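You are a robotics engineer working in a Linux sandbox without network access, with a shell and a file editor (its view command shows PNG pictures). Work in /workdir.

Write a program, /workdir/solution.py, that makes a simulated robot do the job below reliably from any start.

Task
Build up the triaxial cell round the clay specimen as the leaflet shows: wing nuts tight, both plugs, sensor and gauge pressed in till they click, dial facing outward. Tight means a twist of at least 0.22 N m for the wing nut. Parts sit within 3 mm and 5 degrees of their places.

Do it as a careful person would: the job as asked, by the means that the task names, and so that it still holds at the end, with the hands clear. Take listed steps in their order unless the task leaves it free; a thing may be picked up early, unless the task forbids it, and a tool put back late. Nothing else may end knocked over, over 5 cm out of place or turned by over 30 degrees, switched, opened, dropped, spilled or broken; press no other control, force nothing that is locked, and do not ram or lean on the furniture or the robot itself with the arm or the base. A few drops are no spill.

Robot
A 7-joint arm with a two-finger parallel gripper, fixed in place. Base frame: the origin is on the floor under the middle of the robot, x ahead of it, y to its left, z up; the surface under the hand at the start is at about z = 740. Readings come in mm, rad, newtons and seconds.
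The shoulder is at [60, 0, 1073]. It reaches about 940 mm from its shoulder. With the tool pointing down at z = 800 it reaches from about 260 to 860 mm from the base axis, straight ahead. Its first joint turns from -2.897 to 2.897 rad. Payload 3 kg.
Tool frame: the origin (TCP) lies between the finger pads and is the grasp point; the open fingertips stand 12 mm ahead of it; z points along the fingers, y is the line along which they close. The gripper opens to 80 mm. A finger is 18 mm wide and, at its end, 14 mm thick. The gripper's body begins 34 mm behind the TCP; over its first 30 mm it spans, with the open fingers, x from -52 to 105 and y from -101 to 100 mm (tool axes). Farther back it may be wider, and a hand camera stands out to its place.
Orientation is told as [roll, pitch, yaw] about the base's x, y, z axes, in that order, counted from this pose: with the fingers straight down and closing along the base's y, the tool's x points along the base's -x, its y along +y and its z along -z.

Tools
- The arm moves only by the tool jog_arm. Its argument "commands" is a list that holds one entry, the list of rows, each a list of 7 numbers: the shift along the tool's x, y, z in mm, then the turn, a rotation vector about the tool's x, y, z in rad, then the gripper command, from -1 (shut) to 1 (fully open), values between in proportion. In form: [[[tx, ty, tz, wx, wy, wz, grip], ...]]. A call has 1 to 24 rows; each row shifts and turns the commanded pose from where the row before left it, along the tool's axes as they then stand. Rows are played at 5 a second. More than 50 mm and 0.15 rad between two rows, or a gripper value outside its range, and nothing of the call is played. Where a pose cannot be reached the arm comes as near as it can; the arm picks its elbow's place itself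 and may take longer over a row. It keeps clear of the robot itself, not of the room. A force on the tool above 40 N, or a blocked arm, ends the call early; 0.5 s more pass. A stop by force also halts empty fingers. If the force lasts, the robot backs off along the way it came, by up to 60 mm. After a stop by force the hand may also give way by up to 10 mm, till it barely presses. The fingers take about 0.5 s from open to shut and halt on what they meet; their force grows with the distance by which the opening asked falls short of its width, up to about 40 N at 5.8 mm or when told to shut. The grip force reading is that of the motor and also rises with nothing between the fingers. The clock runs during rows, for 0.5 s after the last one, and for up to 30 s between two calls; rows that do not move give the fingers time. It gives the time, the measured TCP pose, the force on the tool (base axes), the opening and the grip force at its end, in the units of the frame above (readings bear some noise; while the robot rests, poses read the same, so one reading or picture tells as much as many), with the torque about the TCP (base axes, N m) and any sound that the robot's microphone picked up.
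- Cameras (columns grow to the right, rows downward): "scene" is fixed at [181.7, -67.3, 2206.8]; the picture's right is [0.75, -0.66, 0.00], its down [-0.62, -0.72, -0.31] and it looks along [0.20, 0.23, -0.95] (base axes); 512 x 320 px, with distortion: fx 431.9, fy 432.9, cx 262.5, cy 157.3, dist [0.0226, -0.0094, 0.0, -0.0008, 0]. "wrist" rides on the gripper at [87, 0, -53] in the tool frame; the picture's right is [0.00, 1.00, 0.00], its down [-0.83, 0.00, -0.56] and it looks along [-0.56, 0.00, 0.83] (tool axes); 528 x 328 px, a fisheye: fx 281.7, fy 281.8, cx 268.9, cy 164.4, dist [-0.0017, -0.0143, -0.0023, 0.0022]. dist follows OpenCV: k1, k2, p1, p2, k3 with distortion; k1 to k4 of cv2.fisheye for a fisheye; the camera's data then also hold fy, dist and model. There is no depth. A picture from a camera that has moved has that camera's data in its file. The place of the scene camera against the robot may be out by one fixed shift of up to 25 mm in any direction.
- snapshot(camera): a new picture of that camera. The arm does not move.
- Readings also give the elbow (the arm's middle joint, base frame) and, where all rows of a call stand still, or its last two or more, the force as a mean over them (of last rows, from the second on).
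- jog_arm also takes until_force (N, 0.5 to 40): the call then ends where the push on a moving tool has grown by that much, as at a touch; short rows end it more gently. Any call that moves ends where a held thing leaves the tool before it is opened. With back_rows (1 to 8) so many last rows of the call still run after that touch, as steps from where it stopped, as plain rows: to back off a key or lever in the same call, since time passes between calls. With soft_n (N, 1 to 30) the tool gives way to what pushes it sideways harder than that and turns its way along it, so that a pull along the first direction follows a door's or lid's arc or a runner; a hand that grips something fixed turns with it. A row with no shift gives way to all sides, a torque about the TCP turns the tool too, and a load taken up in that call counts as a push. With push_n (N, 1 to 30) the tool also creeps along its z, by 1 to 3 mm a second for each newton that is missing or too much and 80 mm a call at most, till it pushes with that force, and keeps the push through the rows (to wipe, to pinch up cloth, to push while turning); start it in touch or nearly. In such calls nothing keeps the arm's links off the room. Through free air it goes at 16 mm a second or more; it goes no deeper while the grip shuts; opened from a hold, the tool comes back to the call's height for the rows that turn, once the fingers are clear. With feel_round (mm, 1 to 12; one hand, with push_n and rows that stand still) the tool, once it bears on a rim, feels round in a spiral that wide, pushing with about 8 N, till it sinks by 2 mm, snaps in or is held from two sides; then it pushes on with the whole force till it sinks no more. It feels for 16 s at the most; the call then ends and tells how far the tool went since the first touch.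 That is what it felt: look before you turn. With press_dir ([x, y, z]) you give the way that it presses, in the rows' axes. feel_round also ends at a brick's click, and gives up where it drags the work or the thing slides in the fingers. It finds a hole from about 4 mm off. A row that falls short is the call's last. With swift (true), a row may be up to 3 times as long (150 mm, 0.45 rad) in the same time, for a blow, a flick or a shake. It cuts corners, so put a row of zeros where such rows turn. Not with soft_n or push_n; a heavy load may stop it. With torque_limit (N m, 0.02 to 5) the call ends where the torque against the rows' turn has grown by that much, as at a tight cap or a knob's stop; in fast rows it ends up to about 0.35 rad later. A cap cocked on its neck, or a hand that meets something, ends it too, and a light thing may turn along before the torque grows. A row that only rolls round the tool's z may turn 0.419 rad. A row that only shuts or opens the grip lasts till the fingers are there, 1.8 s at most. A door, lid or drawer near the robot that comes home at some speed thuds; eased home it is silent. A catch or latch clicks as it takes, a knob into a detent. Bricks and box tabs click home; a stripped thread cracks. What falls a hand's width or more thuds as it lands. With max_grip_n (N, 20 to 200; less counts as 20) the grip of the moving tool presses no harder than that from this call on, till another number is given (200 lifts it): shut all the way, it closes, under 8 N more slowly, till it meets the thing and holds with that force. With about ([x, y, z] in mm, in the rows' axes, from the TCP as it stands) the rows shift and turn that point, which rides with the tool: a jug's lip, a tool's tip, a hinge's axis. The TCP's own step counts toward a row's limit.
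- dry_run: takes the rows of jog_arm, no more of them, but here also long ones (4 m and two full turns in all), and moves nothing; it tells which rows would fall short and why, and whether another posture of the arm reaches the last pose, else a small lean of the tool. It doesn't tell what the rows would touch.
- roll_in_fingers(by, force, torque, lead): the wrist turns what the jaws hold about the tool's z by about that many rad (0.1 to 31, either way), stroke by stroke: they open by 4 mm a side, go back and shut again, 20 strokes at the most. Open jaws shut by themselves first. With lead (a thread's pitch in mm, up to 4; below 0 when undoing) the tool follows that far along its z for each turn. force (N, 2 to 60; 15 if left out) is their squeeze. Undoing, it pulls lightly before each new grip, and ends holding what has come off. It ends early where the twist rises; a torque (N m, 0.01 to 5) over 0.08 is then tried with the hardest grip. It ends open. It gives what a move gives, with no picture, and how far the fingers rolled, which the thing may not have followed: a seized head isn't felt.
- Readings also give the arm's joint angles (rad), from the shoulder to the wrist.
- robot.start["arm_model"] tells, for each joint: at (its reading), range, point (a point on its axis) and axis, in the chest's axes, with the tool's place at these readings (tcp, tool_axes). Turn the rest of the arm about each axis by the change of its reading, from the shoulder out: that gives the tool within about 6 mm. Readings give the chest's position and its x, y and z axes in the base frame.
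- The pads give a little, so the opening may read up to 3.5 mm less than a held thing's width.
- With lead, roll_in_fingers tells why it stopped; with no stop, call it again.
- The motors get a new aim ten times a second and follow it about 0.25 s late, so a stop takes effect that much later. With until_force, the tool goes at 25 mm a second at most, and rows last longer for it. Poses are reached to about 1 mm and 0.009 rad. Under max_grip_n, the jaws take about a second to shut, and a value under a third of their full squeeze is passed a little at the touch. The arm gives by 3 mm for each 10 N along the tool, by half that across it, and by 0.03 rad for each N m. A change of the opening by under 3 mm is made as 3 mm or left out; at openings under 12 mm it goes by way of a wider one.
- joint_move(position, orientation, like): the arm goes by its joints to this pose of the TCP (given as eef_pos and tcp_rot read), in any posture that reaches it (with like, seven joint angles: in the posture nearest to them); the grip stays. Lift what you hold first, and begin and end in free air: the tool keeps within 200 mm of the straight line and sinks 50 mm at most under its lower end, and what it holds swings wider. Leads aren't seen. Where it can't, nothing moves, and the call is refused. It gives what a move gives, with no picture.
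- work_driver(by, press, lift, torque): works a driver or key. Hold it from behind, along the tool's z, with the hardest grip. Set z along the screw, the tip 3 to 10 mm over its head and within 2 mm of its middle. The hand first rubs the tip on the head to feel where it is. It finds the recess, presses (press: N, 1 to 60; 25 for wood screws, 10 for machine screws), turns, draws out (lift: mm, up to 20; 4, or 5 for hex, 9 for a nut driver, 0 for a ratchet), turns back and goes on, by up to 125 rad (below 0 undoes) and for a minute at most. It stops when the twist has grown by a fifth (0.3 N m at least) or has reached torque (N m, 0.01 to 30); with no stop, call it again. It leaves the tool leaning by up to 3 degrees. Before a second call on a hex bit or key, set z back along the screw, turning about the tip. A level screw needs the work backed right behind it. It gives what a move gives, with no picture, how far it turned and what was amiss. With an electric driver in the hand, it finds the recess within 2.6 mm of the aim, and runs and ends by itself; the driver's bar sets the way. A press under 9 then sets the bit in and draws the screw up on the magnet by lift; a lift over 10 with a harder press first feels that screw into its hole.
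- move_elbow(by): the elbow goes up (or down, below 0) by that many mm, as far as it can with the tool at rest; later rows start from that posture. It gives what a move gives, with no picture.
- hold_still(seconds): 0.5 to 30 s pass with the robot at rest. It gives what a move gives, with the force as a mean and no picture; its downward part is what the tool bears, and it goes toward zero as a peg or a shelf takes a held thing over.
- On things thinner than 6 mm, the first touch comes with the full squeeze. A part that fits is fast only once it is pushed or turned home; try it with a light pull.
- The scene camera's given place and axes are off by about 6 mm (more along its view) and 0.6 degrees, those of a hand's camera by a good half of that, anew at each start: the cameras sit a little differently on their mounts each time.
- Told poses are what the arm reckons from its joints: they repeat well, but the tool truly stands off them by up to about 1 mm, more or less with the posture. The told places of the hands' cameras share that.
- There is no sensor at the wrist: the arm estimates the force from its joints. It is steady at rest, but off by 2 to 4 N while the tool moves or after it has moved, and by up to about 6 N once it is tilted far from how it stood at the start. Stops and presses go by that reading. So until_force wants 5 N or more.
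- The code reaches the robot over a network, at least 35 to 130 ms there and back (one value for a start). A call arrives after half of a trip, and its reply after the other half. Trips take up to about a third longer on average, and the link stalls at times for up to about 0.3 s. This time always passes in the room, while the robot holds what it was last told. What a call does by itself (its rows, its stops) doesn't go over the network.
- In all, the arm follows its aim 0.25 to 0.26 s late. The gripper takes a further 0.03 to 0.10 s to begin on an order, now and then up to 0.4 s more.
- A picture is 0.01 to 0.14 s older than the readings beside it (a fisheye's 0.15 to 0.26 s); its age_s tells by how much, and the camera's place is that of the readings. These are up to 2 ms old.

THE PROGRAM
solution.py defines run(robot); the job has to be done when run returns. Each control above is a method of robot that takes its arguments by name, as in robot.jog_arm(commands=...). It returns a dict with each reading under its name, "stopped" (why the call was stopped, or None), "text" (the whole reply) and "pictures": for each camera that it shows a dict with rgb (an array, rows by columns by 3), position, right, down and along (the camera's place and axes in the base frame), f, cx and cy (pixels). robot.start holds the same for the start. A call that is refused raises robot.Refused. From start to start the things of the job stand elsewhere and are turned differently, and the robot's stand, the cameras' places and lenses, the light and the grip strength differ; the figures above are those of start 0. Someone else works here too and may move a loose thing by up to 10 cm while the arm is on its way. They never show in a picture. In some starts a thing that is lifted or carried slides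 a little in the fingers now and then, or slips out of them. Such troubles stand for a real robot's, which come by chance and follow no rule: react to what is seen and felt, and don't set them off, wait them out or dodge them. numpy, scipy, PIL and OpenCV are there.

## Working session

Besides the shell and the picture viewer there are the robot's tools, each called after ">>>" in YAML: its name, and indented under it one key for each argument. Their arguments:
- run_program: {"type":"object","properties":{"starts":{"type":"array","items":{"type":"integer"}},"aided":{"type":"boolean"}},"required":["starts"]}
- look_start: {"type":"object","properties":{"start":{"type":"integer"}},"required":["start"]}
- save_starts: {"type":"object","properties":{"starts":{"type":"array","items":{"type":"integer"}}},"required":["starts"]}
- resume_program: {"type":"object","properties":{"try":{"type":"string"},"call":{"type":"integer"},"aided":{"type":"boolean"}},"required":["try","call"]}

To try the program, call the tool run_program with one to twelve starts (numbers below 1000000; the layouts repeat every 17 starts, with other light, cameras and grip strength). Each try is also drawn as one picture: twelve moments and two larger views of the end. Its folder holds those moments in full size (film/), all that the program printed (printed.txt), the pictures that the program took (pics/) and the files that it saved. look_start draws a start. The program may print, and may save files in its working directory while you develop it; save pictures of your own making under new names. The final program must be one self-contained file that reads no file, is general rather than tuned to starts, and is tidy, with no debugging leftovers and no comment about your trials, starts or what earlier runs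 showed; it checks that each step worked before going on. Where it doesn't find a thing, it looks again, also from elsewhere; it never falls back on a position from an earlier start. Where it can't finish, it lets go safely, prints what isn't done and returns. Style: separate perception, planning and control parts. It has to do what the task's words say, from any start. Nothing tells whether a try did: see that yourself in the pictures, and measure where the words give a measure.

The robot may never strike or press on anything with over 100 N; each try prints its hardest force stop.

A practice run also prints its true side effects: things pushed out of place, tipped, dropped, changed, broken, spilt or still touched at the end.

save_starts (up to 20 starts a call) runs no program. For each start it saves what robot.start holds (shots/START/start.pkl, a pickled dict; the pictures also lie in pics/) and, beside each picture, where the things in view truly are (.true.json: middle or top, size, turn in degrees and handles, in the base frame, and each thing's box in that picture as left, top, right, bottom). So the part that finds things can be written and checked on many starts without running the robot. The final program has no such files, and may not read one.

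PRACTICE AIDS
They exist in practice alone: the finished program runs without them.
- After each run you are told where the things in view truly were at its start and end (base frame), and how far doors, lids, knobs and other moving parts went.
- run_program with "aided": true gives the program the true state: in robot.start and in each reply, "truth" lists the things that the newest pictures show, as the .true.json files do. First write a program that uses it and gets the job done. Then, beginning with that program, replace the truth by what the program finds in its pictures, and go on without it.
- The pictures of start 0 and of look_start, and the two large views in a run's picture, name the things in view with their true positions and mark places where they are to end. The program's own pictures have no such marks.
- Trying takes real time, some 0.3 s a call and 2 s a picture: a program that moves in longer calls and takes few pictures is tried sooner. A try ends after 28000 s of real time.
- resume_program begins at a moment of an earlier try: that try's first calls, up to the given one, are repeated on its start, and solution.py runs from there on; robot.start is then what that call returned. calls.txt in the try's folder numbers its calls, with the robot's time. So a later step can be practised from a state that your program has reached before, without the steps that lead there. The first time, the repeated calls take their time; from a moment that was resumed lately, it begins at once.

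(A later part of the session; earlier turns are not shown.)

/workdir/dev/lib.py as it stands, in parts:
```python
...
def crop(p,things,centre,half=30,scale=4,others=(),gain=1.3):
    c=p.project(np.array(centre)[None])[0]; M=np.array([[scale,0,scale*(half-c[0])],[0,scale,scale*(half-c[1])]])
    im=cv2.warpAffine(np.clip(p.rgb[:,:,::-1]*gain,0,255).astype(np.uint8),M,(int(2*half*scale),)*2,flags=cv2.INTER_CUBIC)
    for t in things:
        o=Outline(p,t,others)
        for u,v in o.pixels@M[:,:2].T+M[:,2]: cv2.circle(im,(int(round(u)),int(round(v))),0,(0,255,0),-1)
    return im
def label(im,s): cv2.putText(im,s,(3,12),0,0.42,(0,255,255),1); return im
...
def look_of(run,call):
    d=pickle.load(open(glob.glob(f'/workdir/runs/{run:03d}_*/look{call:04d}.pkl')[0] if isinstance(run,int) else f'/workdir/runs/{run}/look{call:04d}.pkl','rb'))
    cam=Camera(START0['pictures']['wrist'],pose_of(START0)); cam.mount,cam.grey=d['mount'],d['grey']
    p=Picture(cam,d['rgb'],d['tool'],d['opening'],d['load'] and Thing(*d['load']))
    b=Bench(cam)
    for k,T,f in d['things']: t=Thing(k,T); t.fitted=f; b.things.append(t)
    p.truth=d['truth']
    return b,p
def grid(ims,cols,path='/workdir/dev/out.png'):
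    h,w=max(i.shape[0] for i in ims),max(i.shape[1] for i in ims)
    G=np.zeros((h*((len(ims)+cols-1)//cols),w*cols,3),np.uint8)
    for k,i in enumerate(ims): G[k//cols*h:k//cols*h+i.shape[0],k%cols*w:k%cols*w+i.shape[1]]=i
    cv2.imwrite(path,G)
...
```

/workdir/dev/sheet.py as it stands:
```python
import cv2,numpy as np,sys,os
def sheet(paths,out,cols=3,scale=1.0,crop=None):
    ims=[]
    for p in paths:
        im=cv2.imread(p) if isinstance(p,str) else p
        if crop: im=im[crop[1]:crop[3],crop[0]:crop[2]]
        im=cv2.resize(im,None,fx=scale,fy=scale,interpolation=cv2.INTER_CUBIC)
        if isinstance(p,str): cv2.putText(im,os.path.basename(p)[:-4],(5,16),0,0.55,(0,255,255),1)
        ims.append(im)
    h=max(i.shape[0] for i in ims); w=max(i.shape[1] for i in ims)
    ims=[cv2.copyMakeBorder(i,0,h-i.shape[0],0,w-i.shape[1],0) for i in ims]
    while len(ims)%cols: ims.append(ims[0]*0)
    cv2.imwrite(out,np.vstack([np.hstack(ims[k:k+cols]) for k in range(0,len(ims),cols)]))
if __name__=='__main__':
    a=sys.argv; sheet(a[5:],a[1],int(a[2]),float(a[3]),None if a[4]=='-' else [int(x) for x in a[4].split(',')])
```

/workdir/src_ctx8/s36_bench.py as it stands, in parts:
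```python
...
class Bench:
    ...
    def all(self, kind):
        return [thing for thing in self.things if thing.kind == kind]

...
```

```bash
cd /workdir; cat src/s62* src/s64*
```

```text
# ============================================================================
# Control, 2: travelling over the bench and looking at it
# ============================================================================

class Scout:
    """Takes the hand from place to place, takes pictures and keeps the belief about the bench up to date."""

    def __init__(self, robot):
        self.arm, self.kinematics = Arm(robot), Kinematics(robot.start)
        self.bench = Bench(Camera(robot.start["pictures"]["wrist"], self.arm.pose))
        self.held, self.grasp = None, np.eye(4)

    def space(self, without=None):
        """The room round the hand. It keeps higher than anything that is not found yet or that someone may move."""
        things = [thing for thing in self.bench.things if thing not in (self.held, without)]
        loose = [thing.kind for thing in things if not thing.fitted and thing.kind not in FURNISHINGS]
        headroom = max([80.0] + [float(np.ptp(SHAPES[kind].skin[:, 2])) for kind in loose + self.bench.missing()])
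        return Space(self.kinematics, things, headroom)

    def carried(self):
        load = [apply(inverse(self.grasp), self.held.shape.skin)] if self.held else []
        return np.vstack([finger_points(self.arm.width)] + load)

    def travel(self, goal):
        """Goes to the goal by a way that the arm says it can follow, if need be from an easier posture."""
        space = self.space()
        for fresh in (False, True):
            if fresh:
                self.ease(space, goal)
            for route in routes(space, self.arm.joints, self.arm.aim, goal, self.carried()):
                if self.arm.can_follow(route):
                    return self.arm.move(*route)
        raise Unreachable("there is no way there")

    def hover(self, tool):
        """Goes to the travelling height over a pose, in a posture that leaves the arm room on its way down to it."""
        space = self.space()
        over = raised(tool, space.cruise_lack([tool], self.carried())[0])
        self.travel(over)
        (now, room), (best, _) = self.kinematics.solve([tool], self.arm.joints, 12, 0.0), self.kinematics.reach([tool])
        if room[0] < 0 or space.arm_lack(now)[0] > max(-10, space.arm_lack(best)[0] + 3):
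            high = raised(over, 60)
            self.arm.follow([high])
            self.arm.take_posture(high, self.kinematics.solve([high], best)[0][0])
            self.arm.move(over)

    def ease(self, space, goal):
        """Goes high over the bench and takes up the posture there that suits the goal."""
        azimuth = self.kinematics.azimuth(self.arm.aim[:3, 3])
        place = self.kinematics.around(azimuth, 480, TABLE_Z + 500)
        self.arm.follow([raised(self.arm.aim, space.cruise_lack([self.arm.aim], self.carried())[0])])
        self.arm.follow([raised(self.arm.aim, place[2] - self.arm.aim[2, 3] - 150), frame(place, self.arm.aim[:3, :3])])
        if self.arm.pose[2, 3] < place[2] - 60:
            raise Trouble("the arm cannot rise")
        high = frame(place) @ turn_z(azimuth - self.kinematics.azimuth(goal[:3, 3])) @ frame(axes=goal[:3, :3])
        self.arm.take_posture(high, self.kinematics.reach([high])[0][0])

    def look(self):
        self.arm.rest()
        rgb = self.arm.robot.snapshot(camera="wrist")["pictures"]["wrist"]["rgb"]
        load = Thing(self.held.kind, self.arm.pose @ inverse(self.grasp)) if self.held else None
        return Picture(self.bench.camera, rgb, self.arm.pose, self.arm.width, load)

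    def look_from(self, views):
        """Pictures from those of the views that the arm can get to."""
        pictures = []
        for view in views:
            with contextlib.suppress(Unreachable):
                self.travel(view)
                pictures.append(self.look())
        return pictures

    def look_at(self, spots, side=0.0):
        space = self.space()
        views = [close_view(space, stop, side) for stop in tour(spots, self.arm.aim[:3, 3])]
        return self.look_from([view for view in views if view is not None])

    def survey(self):
        """Calibrates the camera and finds all things: first from high up, then from close by."""
        bench, kinematics = self.bench, self.kinematics
        pictures = self.look_from(ring_of_views(kinematics, np.radians(range(90, 9, -20)), 380, -0.2))
        fingers = pictures[-1:]
        for opening in (50, 22):
            self.arm.set_fingers(opening)
            fingers.append(self.look())
        self.arm.set_fingers(80)
        bench.calibrate_by_fingers(fingers)
        pictures += self.look_from(ring_of_views(kinematics, np.radians(range(-10, -71, -20)), 380, -0.2))
        bench.find(["base"], pictures, kinematics.shoulder, 850)
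        middle = kinematics.azimuth(bench.one("base").middle) if bench.things else 0.0
        sweep = np.radians(range(-53, 60, 15) if bench.things else range(-90, 91, 15))
        pictures += self.look_from(ring_of_views(kinematics, middle + sweep, 590, 0.0))
        bench.things.clear()
        bench.find(["base"], pictures, kinematics.shoulder, 850)
        if not bench.things:
            raise Trouble("the cell's base is nowhere to be seen")
        bench.calibrate_by_base(fingers, pictures)
        centre = bench.one("base").pose[:3, 3]
        bench.find(bench.missing(), pictures, centre, 700)
        small = [thing for thing in bench.things if thing.kind not in FURNISHINGS]
        spots = [np.r_[thing.middle[:2], TABLE_Z] for thing in small]
        pictures += self.look_at(spots)
        bench.calibrate_by_all(fingers, pictures)
        bench.things = [thing for thing in bench.things if thing.kind in FURNISHINGS]
        bench.find(bench.missing(), pictures, centre, 700)
        bench.footprint = [Thing(thing.kind, thing.pose) for thing in bench.things]

    def seek(self, kind):
        """Looks for a missing thing: round the places where one was lost, and then all over the bench."""
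        bench, known = self.bench, len(self.bench.things)
        self.arm.set_fingers(80)
        grid = np.mgrid[-60:1000:130, -1000:1000:130, TABLE_Z:TABLE_Z + 1].reshape(3, -1).T
        rounds = [(place + 75 * circle(4), place, 190) for lost, place in bench.traces[::-1] if lost == kind][:3]
        for spots, centre, reach in rounds + [(grid[outside(bench.footprint, grid) < 70], self.kinematics.shoulder, 950)]:
            pictures = self.look_at([spot for spot in spots if 240 < self.kinematics.radius(spot) < 950])
            if pictures:
                bench.find([kind], pictures, centre, reach)
            if len(bench.things) > known:
                return bench.things[-1]
        raise Trouble(f"the {kind} is nowhere to be seen")

    def look_round(self, place):
        """Finds out anew what stands round a place, from high enough to be clear of a cell that has been moved."""
        bench, azimuth = self.bench, self.kinematics.azimuth(place)
        self.arm.set_fingers(80)
        radius = float(np.clip(self.kinematics.radius(place), 400, 620))
        pictures = self.look_from(ring_of_views(self.kinematics, azimuth + np.array([-0.25, 0.0, 0.25]), radius, 0.0))
        near = [thing for thing in bench.things if np.linalg.norm(thing.middle[:2] - place[:2]) < 100 + thing.shape.size]
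        for thing in near:
            if not thing.fitted and thing.kind != "ball" and not bench.confirm(thing, best_views(thing, pictures)):
                if thing.kind in FURNISHINGS:
                    bench.relocate(thing, pictures)
                else:
                    bench.lose(thing)
        bench.find(bench.missing(), pictures, place, 220)
# ============================================================================
# Control, 3: taking a part and putting it somewhere
# ============================================================================

PITCH, PLAY = 1.25, 0.9
ROUND_THE_HUB, PAST_THE_WINGS, LASH = 24.0, 58.0, 0.79
FAST, SLOW = 0.41, 0.05
PROBES = np.vstack([np.zeros(3), circle(6), 1.9 * circle(12)])


class Fitter(Scout):
    """Carries out transfers. Each end of one is looked at first, and each step is checked by feel."""

    def rise(self):
        """Goes straight up to the travelling height."""
        self.arm.follow([raised(self.arm.aim, self.space().cruise_lack([self.arm.aim], self.carried())[0])], pace=20)

    def lower(self, tool, beyond=0.0, force=5.0):
        """Goes straight down to the pose, or a little beyond it, till something is met. Gives the height that is left."""
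        left = self.arm.aim[2, 3] - tool[2, 3]
        if left < 25 or not self.arm.feel(raised(tool, 14), 8.0, 5.0):
            self.arm.feel(raised(tool, -beyond), force, 2.0)
        return self.arm.pose[2, 3] - tool[2, 3]

    def line_up(self, tool, height):
        """Stands the hand so high over the pose. It comes there from above, so that small corrections are not lost."""
        if self.arm.aim[2, 3] - tool[2, 3] < height + 4:
            self.arm.move(raised(self.arm.aim, tool[2, 3] + height + 4 - self.arm.aim[2, 3]))
        self.arm.move(raised(tool, self.arm.aim[2, 3] - tool[2, 3] - 2), raised(tool, height), pace=25)

    def clear_height(self, tool, least):
        """How high over the pose the hand and its load are clear of everything near them."""
        return max(least, self.space().lack([tool], np.vstack([HAND_POINTS, self.carried()]), 7)[0] + 8)

    def pat(self, tool, opening, force=5.0):
        """Touches down on the pose with empty fingers. Gives how much higher than thought the touch is."""
        self.hover(tool)
        self.arm.set_fingers(opening)
        self.line_up(tool, self.clear_height(tool, 18))
        height = self.lower(tool, 5 + force / 2.5, force)
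        self.rise()
        return height

    def feel_height(self, point, force=5.0):
        return self.pat(easiest(self.space(), touching(point), 0), 0, force)

    def sight(self, part, hold, expected):
        """Stands the hand over the part, if a close look shows it where it is expected. Tells whether it does."""
        pictures = []
        self.arm.set_fingers(80)
        self.hover(expected @ hold.pose)
        for nearer in (0, 4):
            pictures.append(self.look())
            if not self.bench.confirm(part, pictures):
                raise Missing(f"the {part.kind} is not where it was")
            part.pose = respun(part, expected)
            tool = part.pose @ hold.pose
            distance, angle = gap(expected @ hold.pose, tool)
            if distance > 4 or angle > 0.12:
                return False
            self.line_up(tool, self.clear_height(tool, 30) - nearer)
        return True

    def reach_round(self, part, hold, opening):
        self.arm.set_fingers(opening)
        if self.lower(part.pose @ hold.pose) > 2.5:
            raise Trouble(f"something is in the way of the fingers at the {part.kind}")
        if self.arm.reading["stopped"]:
            self.arm.follow([raised(self.arm.aim, 1.2)])

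    def pick(self, part, transfer):
        """Takes the part and lifts it. Tells whether it was there to be taken."""
        arm, hold = self.arm, transfer.hold
        if not self.sight(part, hold, transfer.start):
            return False
        self.reach_round(part, hold, transfer.start_opening)
        if not hold.takes(arm.set_fingers(HELD_FROM_INSIDE.get(part.kind, 0.0), GENTLE.get(part.kind, 200.0))):
            arm.set_fingers(transfer.start_opening)
            raise Missing(f"the fingers did not get the {part.kind}")
        self.held, self.grasp = part, centred(inverse(part.pose) @ arm.pose, hold.pose)
        self.rise()
        return True

    def look_at_load(self):
        """Takes a picture, and corrects the grasp where the part has moved between the pads."""
        picture = self.look()
        if not 4 < self.arm.width < 68:
            raise Slipped("the part slipped out of the fingers")
        self.grasp = inverse(fit_load(picture).pose) @ picture.tool
        return picture

    def place(self, stand, pose, opening):
        """Brings the held part to a stand, in this pose, and lets go of it there."""
        part, change, pictures = self.held, LEVEL, []
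        self.hover(pose @ self.grasp)
        for nearer in (0, 4):
            pictures.append(self.look_at_load())
            if stand.host and Outline(pictures[-1], stand.host).share > 0.38:
                before = stand.host.pose
                if not self.bench.confirm(stand.host, pictures):
                    raise Trouble(f"the {stand.host.kind} is not where it was")
                change = stand.host.pose @ inverse(before) @ change
            tool = change @ pose @ self.grasp
            self.line_up(tool, self.clear_height(tool, 20) - nearer)
        getattr(self, "put_" + stand.way)(tool)
        part.pose = change @ respun(Thing(part.kind, stand.pose), pose)
        if stand.way == "screw":
            part.pose = self.arm.pose @ inverse(self.grasp)
        part.racked, part.shunned = stand.host is not None and stand.host.kind == "rack", []
        self.let_go(opening)

    def put_back(self, opening):
        """Returns the held part to where it was taken from."""
        part = self.held
        shunned, rack = part.shunned, self.bench.one("rack") if part.racked else None
        self.rise()
        self.place(Stand(part.pose, [LEVEL], "slide" if rack else "lay", rack), part.pose, opening)
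        part.shunned = shunned

    def let_go(self, opening):
        inside = self.held.kind in HELD_FROM_INSIDE
        self.held = None
        self.arm.set_fingers(opening if inside else max(opening, self.arm.width + 5))
        self.rise()

    def put_lay(self, tool):
        self.lower(tool, 5)

    def put_set(self, tool):
        if abs(self.lower(tool, 5)) > 3.5:
            raise Trouble(f"the {self.held.kind} does not come to rest at its height")
        if self.held.kind == "ring":
            self.arm.follow([raised(self.arm.aim, 1.2)])

    def put_drop(self, tool):
        if self.lower(tool) > 3:
            raise Trouble(f"something is in the way of the {self.held.kind}")

    def probe(self, tool, rim, step, force):
        """Touches down on the pose, and then round it, till the part sinks under the rim. Gives the height that is left."""
        for offset in step * PROBES:
            trial = shift(*offset) @ tool
            if offset.any():
                self.line_up(trial, self.arm.pose[2, 3] - tool[2, 3] + 1.5)
            left = self.lower(trial, 5, force)
            if left < rim:
                return left
        raise Trouble(f"the {self.held.kind} does not go in")

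    def put_slide(self, tool):
        """Lowers the part into or over its host."""
        if self.probe(tool, 2.5, 1.3, 12.0 if self.held.kind in ("head", "wall") else 6.0) < -3.5:
            raise Trouble(f"the {self.held.kind} does not come to rest at its height")

    def put_press(self, tool):
        """Finds the socket, and pushes harder and harder till the part is heard to go home."""
        self.arm.heard = ""
        self.probe(tool, RACKED[self.held.kind][1] - 3.0, 1.0, 6.0)
        for force in (16.0, 26.0, 34.0):
            if not self.arm.clicked:
                self.arm.feel(raised(self.arm.aim, tool[2, 3] - self.arm.aim[2, 3] - 14), force, 1.5)
                log("pressed", force, round(self.arm.pose[2, 3] - tool[2, 3], 1), self.arm.clicked)

    def put_screw(self, tool):
        """Feels the height of the rod's end, finds where the nut sinks onto it, and starts it on the thread."""
        rim = 0.0
        for side in (-3, 3, 0):
            self.line_up(tool @ shift(y=side), 5)
            rim = max(rim, self.lower(tool @ shift(y=side), 4)) if side else rim
        self.probe(tool, rim - 1.0, 1.3, 5.0)
        if CFG.get("grip", [1] * 4)[sum(t.fitted for t in self.bench.all("nut"))]:
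            self.arm.follow([raised(self.arm.aim, -1.2)])
            self.spin(2 * math.pi, 0.0, 0.0, FAST, 0.3)

    def spin(self, angle, opening, lash, pace, torque):
        """Turns a nut on, stroke by stroke, by this angle or till it takes this torque. Gives the angle that is left.

        The fingers stand round its hub at this opening, and must roll by the lash before the nut goes along.
        """
        left, top = angle + lash, self.kinematics.high[6] - 1.0
        while left > 0.01:
            if self.arm.joints[6] > top - min(left, 1.0):
                self.arm.roll(-math.pi - 0.3 * lash, PAST_THE_WINGS)
                left += 0.3 * lash
            stroke = min(left, top - self.arm.joints[6], 23 * pace)
            left -= self.arm.roll(stroke, opening, pace, torque_limit=torque)
            if self.arm.reading["stopped"]:
                break
        return left

    def sight_nut(self, nut):
        """Stands the hand over a nut on its rod, square to its wings."""
        for _ in range(5):
            if self.sight(nut, *Planner(self.space(nut), self.bench, nut).upright_hold()):
                return
        raise Trouble("the fingers cannot get at a nut")

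    def at_level(self, height):
        """The tool's present pose, but with the fingertips at this height."""
        return raised(self.arm.aim, height + TIP_AHEAD - self.arm.aim[2, 3])

    def turn_nut(self, nut, angle, pace, torque):
        """From over a nut, pushes it round by its wings. Tells how far it went."""
        self.arm.set_fingers(ROUND_THE_HUB)
        if self.lower(self.at_level(self.bench.one("head").pose[2, 3] + HEAD_TOP + 4)) > 2.5:
            raise Trouble("the fingers do not get round a nut")
        turned = angle - self.spin(angle, ROUND_THE_HUB, LASH, pace, torque)
        if turned < angle - 0.01 and CFG.get("probe"): probe_torque(self, nut)
        self.arm.roll(-LASH, 34.0)
        nut.pose = frame(nut.pose[:3, 3] - PITCH * turned / (2 * math.pi) * UP) @ turn_z(heading(self.arm.pose[:3, 0]))
        return turned

    def run_down(self, nut):
        """Runs a nut down till it is nearly home, which the fingers feel on its hub. Tells whether it is."""
        self.sight_nut(nut)
        for _ in range(5):
            self.arm.set_fingers(12)
            nut.pose = raised(nut.pose, self.lower(self.at_level(nut.pose[2, 3] + HUB_TOP), 10))
            self.arm.follow([raised(self.arm.aim, 2.0)])
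            play = nut.pose[2, 3] - self.bench.one("head").pose[2, 3] - HEAD_TOP
            log("play", round(play, 2))
            if not PLAY + 0.5 < play < 10.5:
                break
            self.turn_nut(nut, 2 * math.pi * (play - PLAY) / PITCH, FAST, 0.3)
            self.arm.move(self.at_level(nut.pose[2, 3] + HUB_TOP + 9))
        self.rise()
        return -1.5 < play <= PLAY + 0.5


def centred(measured, meant):
    """The grasp as measured, but for what the closing fingers set right: they draw the part to their middle."""
    error = inverse(meant) @ measured
    return meant @ frame(error[:3, 3] * (1, 0, 1)) @ turn(turn_vector(error) * (0, 1, 0))
```

```bash
cd /workdir; cat src/s66* dev/hook.py dev/lib.py dev/lg.sh dev/ed.py dev/build.py
```

```text
# ============================================================================
# Control, 4: the job
# ============================================================================

TRIES, AWKWARD, TORQUE = 14, 11.0, 0.3
STACKED = ("disc", "specimen", "cap")


class Job(Fitter):
    """Works through the leaflet's steps, checks each of them, and sets right what went amiss."""

    def __init__(self, robot):
        super().__init__(robot)
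        self.seats, self.tight = leaflet_seats(), False

    def carry(self, part, transfer):
        """Tries one transfer. Tells whether it was made; if not, the hand is empty and clear again."""
        try:
            try:
                if not self.pick(part, transfer):
                    return False
                self.place(transfer.stand, transfer.end, transfer.end_opening)
                return True
            except (Missing, Slipped):
                raise
            except Trouble:
                part.shunned.append(transfer.start @ transfer.hold.pose)
                place = (transfer.end if self.held else part.pose)[:3, 3]
                if self.held:
                    self.put_back(transfer.start_opening)
                    self.bench.traces += [(None, place)] * (transfer.stand.host is None)
                self.rise()
                self.look_round(place)
        except Missing:
            self.rise()
            self.bench.lose(part)
        except Slipped:
            self.held = None
            self.bench.lose(part, self.arm.pose[:3, 3])
            self.rise()
        return False

    def set_aside(self, part):
        """Moves a part to an open place on the bench. Tells whether there is a way to do that."""
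        for _ in range(4):
            transfer = Planner(self.space(part), self.bench, part).first_transfer()
            if transfer is None:
                return False
            if self.carry(part, transfer) or part not in self.bench.things:
                break
        return True

    def clear_the_way(self):
        """Moves aside, while it is easier, the parts that the growing cell would crowd."""
        for part in [thing for thing in self.bench.things if thing.kind in (*RACKED, "nut")]:
            later = Planner(Space(self.kinematics, foreseen(self.bench, self.seats, part), 80.0), self.bench, part).access()
            if later > AWKWARD and Planner(self.space(part), self.bench, part).access() < later - 3:
                self.set_aside(part)

    def find(self, kind):
        """A loose part of this kind. One that shows nowhere may lie under a part that is propped up."""
        if not self.bench.loose(kind):
            for part in [thing for thing in self.bench.things if thing.leaning]:
                self.bench.traces.append((kind, np.r_[part.middle[:2], TABLE_Z]))
                self.set_aside(part)
        return self.bench.loose(kind) or self.seek(kind)

    def fit(self, seat):
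        misfits = 0
        for _ in range(TRIES):
            part, goal = self.find(seat.kind), goal_of(seat, self.bench)
            transfer = Planner(self.space(part), self.bench, part).first_transfer(goal)
            if transfer is None:
                if not any(map(self.set_aside, blockers(self.kinematics, self.bench, part))):
                    self.look_round(part.middle)
            elif self.carry(part, transfer):
                part.merit += 1
                if transfer.stand is goal:
                    if self.sits(seat, part, 1.6 + 0.4 * misfits):
                        part.fitted, seat.part = True, part
                        return
                    misfits += 1
        raise Trouble(f"the {seat.name} could not be fitted")

    def sits(self, seat, part, slack):
        """Checks a part that has just been let go on its seat, and finishes what is left to do on it."""
        bench = self.bench
        if part.kind in ("ring", "ball"):
            part.pose = seat.pose(bench)
        if part.kind == "ring":
            return self.press_ring_down()
        if part.kind == "ball":
            return self.feel_height(apply(part.pose, 7 * UP)) > -5 or bench.lose(part)
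        if part.kind == "head":
            height = self.feel_height(apply(part.pose, BUSH_TOP * UP))
            part.pose = raised(part.pose, height)
            return abs(height) < 3 or bench.lose(part)
        if part.kind == "nut":
            with contextlib.suppress(Missing):
                return self.run_down(part)
            return bench.lose(part)
        if part.kind in RACKED:
            return self.pressed_home(seat, part)
        if part.kind == "wall":
            bench.confirm(bench.one("base"), [self.look()])
            part.pose = seat.pose(bench)
        if part.kind in STACKED:
            pictures = [self.look()]
            if not bench.confirm(bench.one("base"), pictures) or not bench.confirm(part, pictures):
                return bench.lose(part)
            log("sits", (part.pose - seat.pose(bench))[:2, 3])
            return gap(part.pose, seat.pose(bench))[0] < slack
        return True

    def press_ring_down(self):
        """The ring may hang on the boss. Open fingers that come down to the boss's top, both ways across, free it."""
        over = self.bench.one("base").pose @ shift(z=BOSS_TOP + TIP_AHEAD)
        tools = [[over @ turn_z(angle) @ spin @ FINGERS_DOWN for spin in HALF_TURNS] for angle in (0, math.pi / 2)]
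        if max(self.pat(easiest(self.space(), pair, 80), 80, 12.0) for pair in tools) > 2.5:
            raise Trouble("the ring does not go down round the boss")
        return True

    def pressed_home(self, seat, part):
        """Feels whether the ram stands at its height. A push fit that has not clicked yet is pressed on its top."""
        top = apply(part.pose, (0, 0, part.shape.skin[:, 2].max()))
        if seat.way == "slide":
            return abs(self.feel_height(top)) < 2.5 or self.bench.lose(part)
        if not self.arm.clicked and self.feel_height(top, 36.0) < -5:
            return self.bench.lose(part)
        return self.arm.clicked

    def tighten(self):
        """Goes round the nuts crosswise, till none of them gives way any more."""
        nuts, gave = [seat.part for seat in self.seats if seat.kind == "nut"], []
        for nut in nuts * 6:
            try:
                self.sight_nut(nut)
                gave.append(self.turn_nut(nut, 4 * math.pi, SLOW, TORQUE))
                self.rise()
            except Trouble:
                gave.append(math.inf)
                self.rise()
                self.look_round(nut.middle)
            if len(gave) > 4 and max(gave[-4:]) < 0.3:
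                self.tight = True
                return
        raise Trouble("the nuts do not get tight")

    def build(self):
        if not self.bench.things:
            self.survey()
        for seat in self.seats:
            if seat.part:
                continue
            if seat.kind in ("wall", "head"):
                self.clear_the_way()
            if seat.kind == "vent plug" and not self.tight and not CFG.get("only"):
                self.tighten()
            self.fit(seat)

    def withdraw(self):
        """Sets down whatever the hand still holds, and takes the hand up and away."""
        with contextlib.suppress(Trouble):
            if self.held:
                self.lower(raised(self.arm.aim, TABLE_Z - self.arm.aim[2, 3]))
                self.let_go(self.arm.width - 10)
        with contextlib.suppress(Trouble):
            self.rise()
            self.arm.follow([raised(self.arm.aim, 60)])

    def undone(self):
        return [seat.name for seat in self.seats if not seat.part] + ["tightening the nuts"] * (not self.tight)


def run(robot):
    job = Job(robot)
    try:
        job.build()
    except (Trouble, robot.Refused) as trouble:
        print(f"Stopped: {trouble}. Not done: {', '.join(job.undone())}.")
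    job.withdraw()
# ---- development only: logging and checkpoints
import pickle,json,os,time,traceback
np.set_printoptions(precision=1,suppress=True,linewidth=200)
CFG=json.load(open('/workdir/dev/cfg.json'))
NAMES={'cell base':'base','red sealing ring':'ring','porous disc':'disc','clay specimen':'specimen','brass loading cap':'cap','steel ball':'ball','clear cell wall':'wall','blue cell head':'head','loading ram':'ram','wing nut':'nut','yellow vent plug':'vent plug','blue pressure sensor':'sensor','pressure gauge':'gauge','red blanking plug':'red plug','ball holder':'holder','ribbed parts board':'tray'}
LOG=open('log.txt','w'); STATE=dict(calls=0,truth=[],pics=0,job=None)
def log(*a): print(f"[{STATE['calls']}]",*a,file=LOG,flush=True)
class Spy:
    def __init__(s,r): s.r=r; s.start=r.start; s.Refused=r.Refused
    def __getattr__(s,n):
        def f(**k):
            STATE['calls']+=1; r=getattr(s.r,n)(**k)
            if n=='snapshot': STATE['truth']=r.get('truth',[]); STATE['pics']+=1
            elif n!='dry_run' and not STATE.get('quiet'):
                if r['time_s']>CFG.get('cap',4200) and not STATE.get('capped'): STATE['capped']=1; raise KeyError('time cap')
                extra=[l for l in r['text'].split('\n') if l and not l.startswith(('time_s','eef','tcp_','force','moment','width','gripper_f','joint','elbow','chest','mean f','mean m')) and 'stops so far' not in l]
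                extra=[e.split('; the commanded pose')[0].replace('the force on the tool changed by as much as was asked','touch')[:200].replace('stopped: the twist at the wrist rose to the torque asked for','TORQUE').replace('fingers rolled: ','') for e in extra]
                if extra and not (len(extra)==1 and extra[0].endswith('touch') and k.get('until_force',0)<9) or len(k)>1 and 'max_grip_n' not in k and 'until_force' not in k and ('torque_limit' not in k or CFG.get('strokes')): log('  ',n[:4],*[f'{a}={b}' for a,b in k.items() if a not in('lead','force','commands','press_dir','position','orientation','like')],np.array(r['eef_pos']),'F',r['force'],*(('M',r['moment'][2],'yaw',r['tcp_rot'][2]) if n[:4]=='roll' or 'torque_limit' in k else ()),'w',r['width'],extra)
            return r
        return f
def err(t):
    c=[x for x in STATE['truth'] if NAMES.get(x['name'])==t.kind]
    if not c: return ''
    x=min(c,key=lambda x:np.linalg.norm(x['centre']-t.middle)); return f"TB {x['centre']-t.middle} t{x['tilt']} y{x['yaw']:.0f}"
def wrap_method(cls,name,before=None,after=None):
    old=getattr(cls,name)
    def new(s,*a,**k):
        if before: before(s,*a,**k)
        try: r=old(s,*a,**k)
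        except Trouble as e:
            if not hasattr(e,'said'): e.said=1; log('TROUBLE',name,e); print(STATE['calls'],str(e)[-34:],end='; ')
            raise
        if after: after(s,r,*a,**k)
        return r
    setattr(cls,name,new)
tl=lambda T:round(math.degrees(math.acos(max(-1,min(1,-T[2,2])))))
def _c0(s,t,p,*a): STATE['was']=t.pose
wrap_method(Bench,'confirm',_c0,lambda s,r,t,p,*a:log('confirm',t.kind,r,round(s.noted,2),'moved',t.pose[:3,3]-STATE['was'][:3,3],round(gap(t.pose,STATE['was'])[1],3),err(t)))
wrap_method(Fitter,'pick',lambda s,p,t:log('PICK',p.kind,p.middle,'cost',round(t.cost),'tilt',tl(t.start@t.hold.pose),tl(t.end@t.hold.pose),'->',t.stand.way,t.stand.host and t.stand.host.kind,'w',t.hold.width,t.hold.exact,t.start_opening),lambda s,r,p,t:log('picked',r,s.arm.width))
wrap_method(Fitter,'place'); wrap_method(Fitter,'put_back',lambda s,*a:log('PUT BACK')); wrap_method(Job,'set_aside',lambda s,p:log('ASIDE',p.kind),lambda s,r,p:log('aside',r)); wrap_method(Scout,'look_round',lambda s,p:log('LOOK ROUND',p))
wrap_method(Fitter,'lower',None,lambda s,r,*a,**k:log('L',round(r,1),(s.arm.pose-a[0])[:2,3]))
wrap_method(Scout,'seek',lambda s,k:(log('SEEK',k),print('seek',k,end='; ')),lambda s,r,k:log('found',r.middle,r.merit,err(r)))
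def _look(s,p):
    if CFG.get('save'): pickle.dump(dict(rgb=p.rgb,tool=p.tool,opening=p.opening,load=p.load and (p.load.kind,p.load.pose),things=[(t.kind,t.pose,t.fitted) for t in s.bench.things if t is not s.held],truth=STATE['truth'],mount=s.bench.camera.mount,grey=s.bench.camera.grey),open(f"look{STATE['calls']:04d}.pkl",'wb'))
wrap_method(Scout,'look',None,_look)
_fit_load=fit_load
def fit_load(p):
    n=p.load; f=_fit_load(p); d=inverse(p.tool)@f.pose@inverse(n.pose)@p.tool
    log('in hand',f.kind,*(() if f is n else ('SLID',round(f.merit,2),d[:3,3],round(math.degrees(turn_vector(d)[1]),1),'nominal',err(n),'fit')),err(f)); return f
def checkpoint(s,name):
    b=s.bench; idx=lambda t:None if t is None else b.things.index(t)
    d=dict(things=[{k:v for k,v in vars(t).items() if k!='shape'} for t in b.things],foot=[(t.kind,t.pose) for t in b.footprint],cam=vars(b.camera),seats=[idx(x.part) for x in s.seats],aim=s.arm.aim,opening=s.arm.opening,kin=vars(s.kinematics),last=b.traces,tight=s.tight)
    pickle.dump(d,open(f"cp{STATE['calls']}.pkl",'wb')); log('CHECKPOINT',name,'t',s.arm.reading['time_s'],'cpu',round(time.process_time()))
wrap_method(Scout,'survey',None,lambda s,r:(log('survey missing',s.bench.missing(),' '.join(f'{t.kind[:4]}{t.merit:.2f}' for t in s.bench.things)),checkpoint(s,'survey')))
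wrap_method(Job,'fit',None,lambda s,r,seat:checkpoint(s,seat.name))
wrap_method(Fitter,'turn_nut',None,lambda s,r,n,a,p,t:log('TURNED',round(r,2),'of',round(a,1),'foot',round(n.pose[2,3]-740,1)))
def probe_torque(s,nut):
    a=s.arm; M=lambda r:r['moment'][2]; Y=lambda:round(wrap(heading((inverse(p0)@a.pose)[:3,0])),3); p0=a.pose
    nut.probed=getattr(nut,'probed',0)+1
    STATE['quiet']=1; out=[M(a.reading),'rest',M(a.rest(1)),M(a.rest(1))]
    if nut.probed==1: log(a.reading['text'][:420].replace('\n','|'))
    a.roll(-0.25,ROUND_THE_HUB,0.05); out+=['back',M(a.rest(1))]; a.roll(0.1,ROUND_THE_HUB,0.05); m0=M(a.rest(1)); out+=['fwd',m0]
    if nut.probed in CFG['probe']:
        for k in range(22):
            a.roll(0.026,ROUND_THE_HUB,0.05); m=M(a.rest(0.5))-m0; out.append(f"{Y()}:{m:.2f}")
            if abs(m)>0.4: break
    else: a.roll(0.08,ROUND_THE_HUB,0.05)
    STATE['quiet']=0; log('PROBE',*out)
wrap_method(Job,'tighten',None,lambda s,r:checkpoint(s,'tight'))
def restore(robot,path):
    d=pickle.load(open(path,'rb')); st=pickle.load(open('/workdir/shots/0/start.pkl','rb'))
    real=robot.start; robot.start=st; job=Job(robot); robot.start=real
    job.arm.reading=robot.hold_still(seconds=0.5); job.arm.aim,job.arm.opening=d['aim'],d['opening']
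    b=job.bench; vars(b.camera).update(d['cam']); vars(job.kinematics).update(d['kin']); b.traces=d['last']; job.tight=d['tight']
    for x in d['things']: t=Thing(x['kind'],x['pose']); vars(t).update(x); b.things.append(t)
    b.footprint=[Thing(*x) for x in d['foot']]
    for seat,k in zip(job.seats,d['seats']): seat.part=None if k is None else b.things[k]
    STATE['calls']=int(os.path.basename(path)[2:-4])+1
    return job
def run(robot):
    robot=Spy(robot)
    job=restore(robot,'/workdir/runs/'+CFG['resume']) if CFG.get('resume') else Job(robot)
    if CFG.get('only'): job.seats=[s for s in job.seats if s.kind in CFG['only'] or s.part]
    try: experiment(job) if 'experiment' in globals() else job.build()
    except Exception as e: print(repr(e) if isinstance(e,Trouble) or STATE.get('capped') else traceback.format_exc()[-500:])
    job.withdraw(); print('undone',job.undone()[:1],end=' ')
    print('calls',STATE['calls'],'pics',STATE['pics'],'cpu',round(time.process_time()),'mb',__import__('resource').getrusage(0).ru_maxrss//1024,'t',job.arm.reading['time_s'])
import glob,pickle,sys,time,os
for f in sorted(glob.glob('/workdir/src/s*.py')): exec(compile(open(f).read(),f,'exec'))
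sys.path.insert(0,'/workdir/dev')
from sheet import sheet
np.set_printoptions(precision=2,suppress=True,linewidth=170)
def survey_of(n):
    shots,truth,start=pickle.load(open(glob.glob(f'/workdir/runs/*_start{n}/survey.pkl')[0],'rb'))
    cam=Camera(start['pictures']['wrist'],pose_of(start))
    return cam,{k:Picture(cam,d['rgb'],pose_of(l),l['width']) for k,l,d in shots},truth,start
NAMES={'cell base':'base','red sealing ring':'ring','porous disc':'disc','clay specimen':'specimen','brass loading cap':'cap','steel ball':'ball','clear cell wall':'wall','blue cell head':'head','loading ram':'ram','wing nut':'nut','yellow vent plug':'vent plug','blue pressure sensor':'sensor','pressure gauge':'gauge','red blanking plug':'red plug','ball holder':'holder','ribbed parts board':'tray'}
def true_things(truth):
    out=[]
    for t in truth:
        k=NAMES.get(t['name'])
        if k is None: continue
        c=np.array(t['centre']); y=math.radians(t['yaw']); sh=SHAPES[k]
        if t['tilt']>45: R=turn_z(y if k in('nut','gauge') else y-math.pi/2)@turn_x(math.pi/2)
        else: R=turn_z(y)
        T=frame(c)@R@frame(-sh.middle)
        if any(o.kind==k and np.linalg.norm(o.middle-c)<5 for o in out): continue
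        out.append(Thing(k,T))
    return out
STARTS=[n for n in range(51,68) if n!=64]
def crop(p,things,centre,half=30,scale=4,others=(),gain=1.3):
    c=p.project(np.array(centre)[None])[0]; M=np.array([[scale,0,scale*(half-c[0])],[0,scale,scale*(half-c[1])]])
    im=cv2.warpAffine(np.clip(p.rgb[:,:,::-1]*gain,0,255).astype(np.uint8),M,(int(2*half*scale),)*2,flags=cv2.INTER_CUBIC)
    for t in things:
        o=Outline(p,t,others)
        for u,v in o.pixels@M[:,:2].T+M[:,2]: cv2.circle(im,(int(round(u)),int(round(v))),0,(0,255,0),-1)
    return im
def label(im,s): cv2.putText(im,s,(3,12),0,0.42,(0,255,255),1); return im
def tour_of(n):
    d=pickle.load(open(sorted(glob.glob(f'/workdir/runs/*_start{n}/tour.pkl'))[-1],'rb'))
    cam=Camera(d['start']['pictures']['wrist'],pose_of(d['start'])); cam.mount,cam.grey=d['mount'],d['grey']
    b=Bench(cam); b.things=[Thing(*x) for x in d['things']]
    return b,[Picture(cam,*x) for x in d['pictures']],[Picture(cam,*x) for x in d['fingers']],d['start']
def truth_of(n):
    if n==64:
        L=[('cell base',397,402,837,-46),('red sealing ring',159,434,759,0),('porous disc',33,480,760,0),('porous disc',74,538,760,0),('clay specimen',645,231,778,0),('brass loading cap',215,289,750,0),('steel ball',327,153,747,0),('clear cell wall',272,554,812,0),('blue cell head',175,784,763,-82),('loading ram',486,299,778,0),('wing nut',609,279,749,-92),('wing nut',453,90,749,-3),('wing nut',527,107,749,-14),('wing nut',609,-49,749,-88),('yellow vent plug',361,119,748,-42),('blue pressure sensor',563,36,751,164),('pressure gauge',725,66,751,5)]
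        return true_things([dict(name=a,centre=(x,y,z),yaw=w,tilt=90*any(k in a for k in('nut','plug','sensor','gauge'))) for a,x,y,z,w in L])
    return true_things(pickle.load(open(glob.glob(f'/workdir/runs/*_start{n}/survey.pkl')[0],'rb'))[1])
def miss(t,T):
    c=[o for o in T if o.kind==t.kind]
    if not c: return None
    o=min(c,key=lambda o:np.linalg.norm((o.middle-t.middle)[:2]))
    ang=gap(o.pose,t.pose)[1] if t.kind in('head','base') else angle_between(o.pose[:3,2],t.pose[:3,2])
    return np.linalg.norm((o.middle-t.middle)[:2]),math.degrees(ang)
FAILS=[(51,'nut',821),(51,'red plug',657),(52,'nut',840),(52,'sensor',702),(53,'nut',423),(54,'gauge',733),(57,'nut',749),(58,'nut',708),(59,'nut',735),(60,'nut',567),(62,'nut',616),(62,'nut',511),(65,'nut',800),(65,'red plug',738),(65,'gauge',886),(65,'sensor',868),(66,'vent plug',659),(67,'nut',478)]
def scene(n,kind,r):
    b,P,F,start=tour_of(n); T=truth_of(n); kin=Kinematics(start)
    K=[Thing(*x) for x in pickle.load(open(f'/workdir/dev/found{n}.pkl','rb'))]
    if n in(62,66): K=[k for k in K if k.kind!='nut']+[t for t in T if t.kind=='nut']
    K=[k for k in K if k.kind!='ball']+[t for t in T if t.kind=='ball']
    b.things=K; b.footprint=[Thing(t.kind,t.pose) for t in K]
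    for seat in leaflet_seats():
        part=[t for t in b.all(seat.kind) if not t.fitted][0]
        if part.kind==kind and abs(kin.radius(part.middle)-r)<2: return b,kin,part,seat
        part.pose=seat.pose(b); part.fitted=True
def describe(t,kin):
    a,b=t.start@t.hold.pose,t.end@t.hold.pose
    tl=lambda T:round(math.degrees(math.acos(-T[2,2])))
    w={'set':'T','slide':'R'}.get(t.stand.way) if t.stand.host is None or t.stand.host.kind=='rack' else 'G'
    return f"{w}{tl(a)}/{tl(b)}"+('n' if abs(t.start_opening-t.hold.width)<9 or abs(t.end_opening-t.hold.width)<9 else '')
START0=pickle.load(open('/workdir/shots/0/start.pkl','rb'))
def look_of(run,call):
    d=pickle.load(open(glob.glob(f'/workdir/runs/{run:03d}_*/look{call:04d}.pkl')[0] if isinstance(run,int) else f'/workdir/runs/{run}/look{call:04d}.pkl','rb'))
    cam=Camera(START0['pictures']['wrist'],pose_of(START0)); cam.mount,cam.grey=d['mount'],d['grey']
    p=Picture(cam,d['rgb'],d['tool'],d['opening'],d['load'] and Thing(*d['load']))
    b=Bench(cam)
    for k,T,f in d['things']: t=Thing(k,T); t.fitted=f; b.things.append(t)
    p.truth=d['truth']
    return b,p
def grid(ims,cols,path='/workdir/dev/out.png'):
    h,w=max(i.shape[0] for i in ims),max(i.shape[1] for i in ims)
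    G=np.zeros((h*((len(ims)+cols-1)//cols),w*cols,3),np.uint8)
    for k,i in enumerate(ims): G[k//cols*h:k//cols*h+i.shape[0],k%cols*w:k%cols*w+i.shape[1]]=i
    cv2.imwrite(path,G)
def job_of(path):
    d=pickle.load(open('/workdir/runs/'+path,'rb'))
    class R: start=START0
    job=Job(R); job.arm.aim=d['aim']
    b=job.bench; vars(b.camera).update(d['cam']); vars(job.kinematics).update(d['kin']); b.traces=d['last'] or []
    for x in d['things']: t=Thing(x['kind'],x['pose']); vars(t).update(x); b.things.append(t)
    b.footprint=[Thing(*x) for x in d['foot']]
    for seat,k in zip(job.seats,d['seats']): seat.part=None if k is None else b.things[k]
    return job
# lg.sh run [from] [to] [start]: compact log (V=regex of lines to leave out)
f=$(ls -d /workdir/runs/$(printf %03d $1)_*${4:-}| head -1)/log.txt
awk -v a=${2:-0} -v b=${3:-99999} '{ if (match($0,/^\[[0-9]+\]/)) {n=substr($0,2,RLENGTH-2)+0} if (n>=a && n<=b) print }' $f | sed "s/  */ /g; s/\[ /[/g; s/'//g" | grep -v "${V:-zzzz}" | cut -c1-${W:-190} | awk '{ if ($2=="L") printf " | L%s %s%s", $3,$4,$5; else printf "\n%s", $0 } END {print ""}' | head -${N:-70}
def sub(path,old,new):
    path=__import__('glob').glob('/workdir/src/'+path+'*')[0] if '/' not in path else path
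    s=open(path).read(); assert s.count(old)==1,(path,s.count(old),old); open(path,'w').write(s.replace(old,new))
def cut(path,a,b,new=''):
    path=__import__('glob').glob('/workdir/src/'+path+'*')[0] if '/' not in path else path
    s=open(path).read(); i=s.index(a); j=s.index(b,i) if b else len(s); open(path,'w').write(s[:i]+new+s[j:])
import glob,sys
parts=[open(f).read().strip('\n') for f in sorted(glob.glob('/workdir/src/s*.py'))]
parts+=[open(f).read().strip('\n') for f in sys.argv[1:]]
src='\n\n\n'.join(parts)+'\n'
compile(src,'solution.py','exec')
open('/workdir/solution.py','w').write(src)
```

```bash
cd /workdir; for s in 52 58 61; do echo "== $s"; grep -n "TROUBLE\|SEEK\|CHECKPOINT" runs/037_start$s/log.txt | cut -c1-110 | sed 's/^[0-9]*://' | tr '\n' ';' | sed 's/CHECKPOINT/CP/g; s/TROUBLE/T/g; s/ cpu [0-9]*//g'; echo; done
```

```text
== 52
[115] CP survey t 144.9;[156] CP sealing ring t 249.5;[185] CP lower disc t 288.0;[214] CP specimen t 328.3;[242] CP upper disc t 368.4;[274] CP loading cap t 415.0;[307] CP ball t 462.1;[337] CP cell wall t 511.6;[370] CP cell head t 565.4;[508] CP wing nut 1 t 815.4;[741] CP wing nut 2 t 1239.7;[849] CP wing nut 3 t 1428.4;[991] CP wing nut 4 t 1695.9;[1155] T turn_nut the part slipped out of the fingers;[1438] T turn_nut the part slipped out of the fingers;[1636] CP tight t 2647.6;[1665] CP vent plug t 2690.9;[1700] CP loading ram t 2741.5;[1778] T place the red plug does not go in;
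== 58
[123] CP survey t 145.3;[163] CP sealing ring t 244.7;[194] CP lower disc t 292.0;[225] CP specimen t 337.4;[256] CP upper disc t 385.8;[285] CP loading cap t 420.3;[320] CP ball t 473.0;[351] CP cell wall t 524.4;[385] CP cell head t 576.5;[527] CP wing nut 1 t 847.2;[539] T pick something is in the way of the fingers at the nut;
== 61
[127] CP survey t 147.6;[168] CP sealing ring t 252.4;[226] CP lower disc t 325.4;[257] CP specimen t 373.0;[286] CP upper disc t 410.5;[315] CP loading cap t 447.6;[349] CP ball t 493.8;[378] CP cell wall t 540.0;[411] CP cell head t 593.4;[519] CP wing nut 1 t 781.2;[533] T pick the fingers did not get the nut;[701] CP wing nut 2 t 1082.2;[814] CP wing nut 3 t 1284.5;[814] SEEK nut;[879] T pick the fingers did not get the nut;[880] SEEK nut;[958] T pick the fingers did not get the nut;[959] SEEK nut;[1056] CP wing nut 4 t 1752.3;[1146] T turn_nut the part slipped out of the fingers;[1178] T turn_nut the part slipped out of the fingers;[1607] CP tight t 2544.8;[1671] CP vent plug t 2634.9;[1707] CP loading ram t 2687.3;[1743] SEEK red plug;[1765] T pick the red plug is not where it was;[1766] SEEK red plug;[1964] T pick the red plug is not where it was;[1965] SEEK red plug;[2158] T seek the red plug is nowhere to be seen;
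```

```bash
cd /workdir; echo 52; W=200 N=30 bash dev/lg.sh 37 1700 1790 52; echo 58; W=220 N=20 bash dev/lg.sh 37 527 560 58; echo 61; W=200 N=14 bash dev/lg.sh 37 519 560 61;  W=200 N=26 bash dev/lg.sh 37 1707 1770 61
```

```text
52

[1700] CHECKPOINT loading ram t 2741.5 cpu 396
[1700] PICK red plug [645.1 71.2 749.5] cost 29 tilt 15 75 -> press base w 19.0 True 30.0
[1705] confirm red plug True 0.39 moved [0.3 -1.7 -0. ] 0.008 
[1708] confirm red plug True 0.52 moved [0.3 -0.6 0. ] 0.0  | L0.5 [0.5-0.1]
[1714] picked True 18.8
[1718] in hand red plug SLID 0.42 [0.5 0.2 0.9] 13.5 nominal fit 
[1718] confirm base True 0.09 moved [-0. 0.7 0. ] 0.004 TB [0.1 -1.1 0.7] t0 y-46
[1721] in hand red plug 
[1721] confirm base True 0.37 moved [0.4 -0.2 0. ] 0.001 TB [-0.3 -0.9 0.7] t0 y-46 | L12.0 [-0.1-0.6] | L11.7 [0.5-0.8] | L11.8 [0.3-0.4] | L11.8 [0.40.2] | L11.9 [0.20.4] | L11.8 [0.3-0.5] | L11.5 [0.20.2] | L11.8 [0.40. | L11.8 [0.4-0. | L11.8 [0.2-0.7] | L11.5 [0.3-0.3] | L11.3 [-0.30.5] | L11.7 [0.50. | L11.7 [0.5-0.3] | L11.8 [0.1-0.3] | L11.7 [0.2-0. | L11.8 [0.6-0.3] | L11.9 [-0.40.3] | L11.7 [0.-0.6]
[1778] TROUBLE place the red plug does not go in
[1778] PUT BACK
[1783] in hand red plug 
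[1786] in hand red plug SLID 0.47 [-2. 0. 4.] 12.6 nominal fit  | L7.0 [-0.0.1]
58

[527] CHECKPOINT wing nut 1 t 847.2 cpu 208
[527] PICK nut [515.7 74.5 750.7] cost 27 tilt 30 43 -> set None w 45.6 False 56.6
[532] confirm nut True 0.18 moved [0.1 -0.9 0. ] 0.064 TB [-0.3 0.9 -1.7] t90 y42
[535] confirm nut True 0.31 moved [-0.7 1.4 -0.2] 0.115 TB [0.7 -0.1 -0.5] t90 y42 | L3.0 [0.3-0.4]
[539] TROUBLE pick something is in the way of the fingers at the nut
[540] LOOK ROUND [507.7 84.2 749.5]
[553] confirm base True 0.29 moved [-1.8 0.1 0. ] 0.012 TB [1. 0.1 0.8] t0 y149
[553] confirm rack True 0.6 moved [-0.5 0.2 0. ] 0.001 
[553] confirm holder True 0.56 moved [-1.2 -0.1 0. ] 0.0 
[553] confirm red plug True 0.39 moved [-0.7 -0.4 0. ] 0.007 
[553] confirm nut True 0.55 moved [-0.7 -0.3 -0. ] 0.024 TB [1.3 0.1 -0.5] t90 y42
[553] confirm nut True 0.2 moved [-0.4 0.6 0. ] 0.019 TB [0.8 0.3 -0.5] t90 y120
[553] PICK nut [514.7 74.9 749.5] cost 40 tilt 0 0 -> set None w 45.6 False 56.6
[558] confirm nut True 0.24 moved [1.3 1.1 -0. ] 0.215 TB [0.8 -0.4 -0.2] t90 y42
[558] picked False 79.9
[558] PICK nut [515.2 75.4 749.2] cost 40 tilt 0 0 -> set None w 45.6 False 56.6
61

[519] CHECKPOINT wing nut 1 t 781.2 cpu 173
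[519] PICK nut [408.4 -440. 749.5] cost 31 tilt 30 47 -> set None w 45.6 False 56.6
[524] confirm nut True 0.23 moved [-0.3 -1.8 -0. ] 0.018 TB [0.7 0.7 -0.5] t90 y10
[527] confirm nut True 0.09 moved [-0.1 0. 0. ] 0.003 TB [-18.2 51.7 -1.5] t119 y32 | L-0.1 [0.2-0.4]
[533] TROUBLE pick the fingers did not get the nut
[534] PICK nut [410.9 18.6 750.9] cost 33 tilt 29 55 -> set None w 45.6 False 56.6
[539] confirm nut True 0.16 moved [-0.8 -1. -2.9] 0.142 TB [2.2 0.3 -0.5] t90 y-44
[539] picked False 79.9
[539] PICK nut [409.8 17.7 749.5] cost 34 tilt 30 47 -> set None w 45.6 False 56.6
[544] confirm nut True 0.19 moved [-0. -0.3 0. ] 0.011 TB [2.1 0.7 -0.5] t90 y-44
[547] confirm nut True 0.37 moved [0.1 0. 0. ] 0.001 TB [2. 0.6 -0.5] t90 y-44 | L0.0 [0.2-0.6]
[553] picked True 44.6
[557] in hand nut TB [0.3 0.3 -0.7] t13 y-31

[1707] CHECKPOINT loading ram t 2687.3 cpu 399
[1707] PICK red plug [677.6 -368.3 749.5] cost 14 tilt 15 75 -> press base w 19.0 True 30.0
[1712] confirm red plug True 0.32 moved [0.5 -0.1 -0. ] 0.003 
[1715] confirm red plug True 0.54 moved [-0. 0.3 -0. ] 0.009  | L0.4 [0.5-0.1]
[1722] picked True 18.5
[1726] in hand red plug SLID 0.29 [-5.9 0.1 5.2] -11.6 nominal fit 
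[1726] confirm base True 0.1 moved [-1.5 1.1 -0. ] 0.001 TB [1.6 0.8 0.8] t0 y-96
[1729] in hand red plug SLID 0.4 [-9.3 -0.1 6.8] 28.2 nominal fit 
[1729] confirm base True 0.34 moved [0.1 -0. -0. ] 0.004 TB [1.4 0.8 0.8] t0 y-96 | L-4.9 [-0.2-0.3]
[1733] pressed 16.0 -13.5 False
[1734] pressed 26.0 -13.5 False
[1735] pressed 34.0 -13.5 False | L-19.2 [0.-0.6]
[1743] SEEK red plug
[1760] found [501.1 -134. 749.5] 0.1347306377750128 
[1760] PICK red plug [501.1 -134. 749.5] cost 34 tilt 30 30 -> set None w 30 False 41.0
[1765] confirm red plug False 0.06 moved [0. 0. 0.] 0.0 
[1765] TROUBLE pick the red plug is not where it was
[1766] SEEK red plug
```

```bash
cd /workdir; cat > dev/v11.py <<'E'
exec(open('/workdir/dev/lib.py').read())
ims=[]
for run,call in [('037_start52',1718),('037_start52',1786),('037_start61',1726),('037_start61',1729)]:
    b,p=look_of(run,call)
    c=p.tool[:3,3]
    ims.append(label(crop(p,[p.load],c,half=75,scale=2.2),f'{run[-2:]} {call}'))
for run,call in [('037_start61',524),('037_start61',527),('037_start58',535),('037_start58',558)]:
    b,p=look_of(run,call)
    t=min(b.all('nut'),key=lambda t:np.linalg.norm((t.middle-p.tool[:3,3])[:2]))
    ims.append(label(crop(p,[t],t.middle,half=55,scale=3),f'{run[-2:]} {call}'))
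grid(ims,4)
E
python3 dev/v11.py
```

```text
(no output)
```

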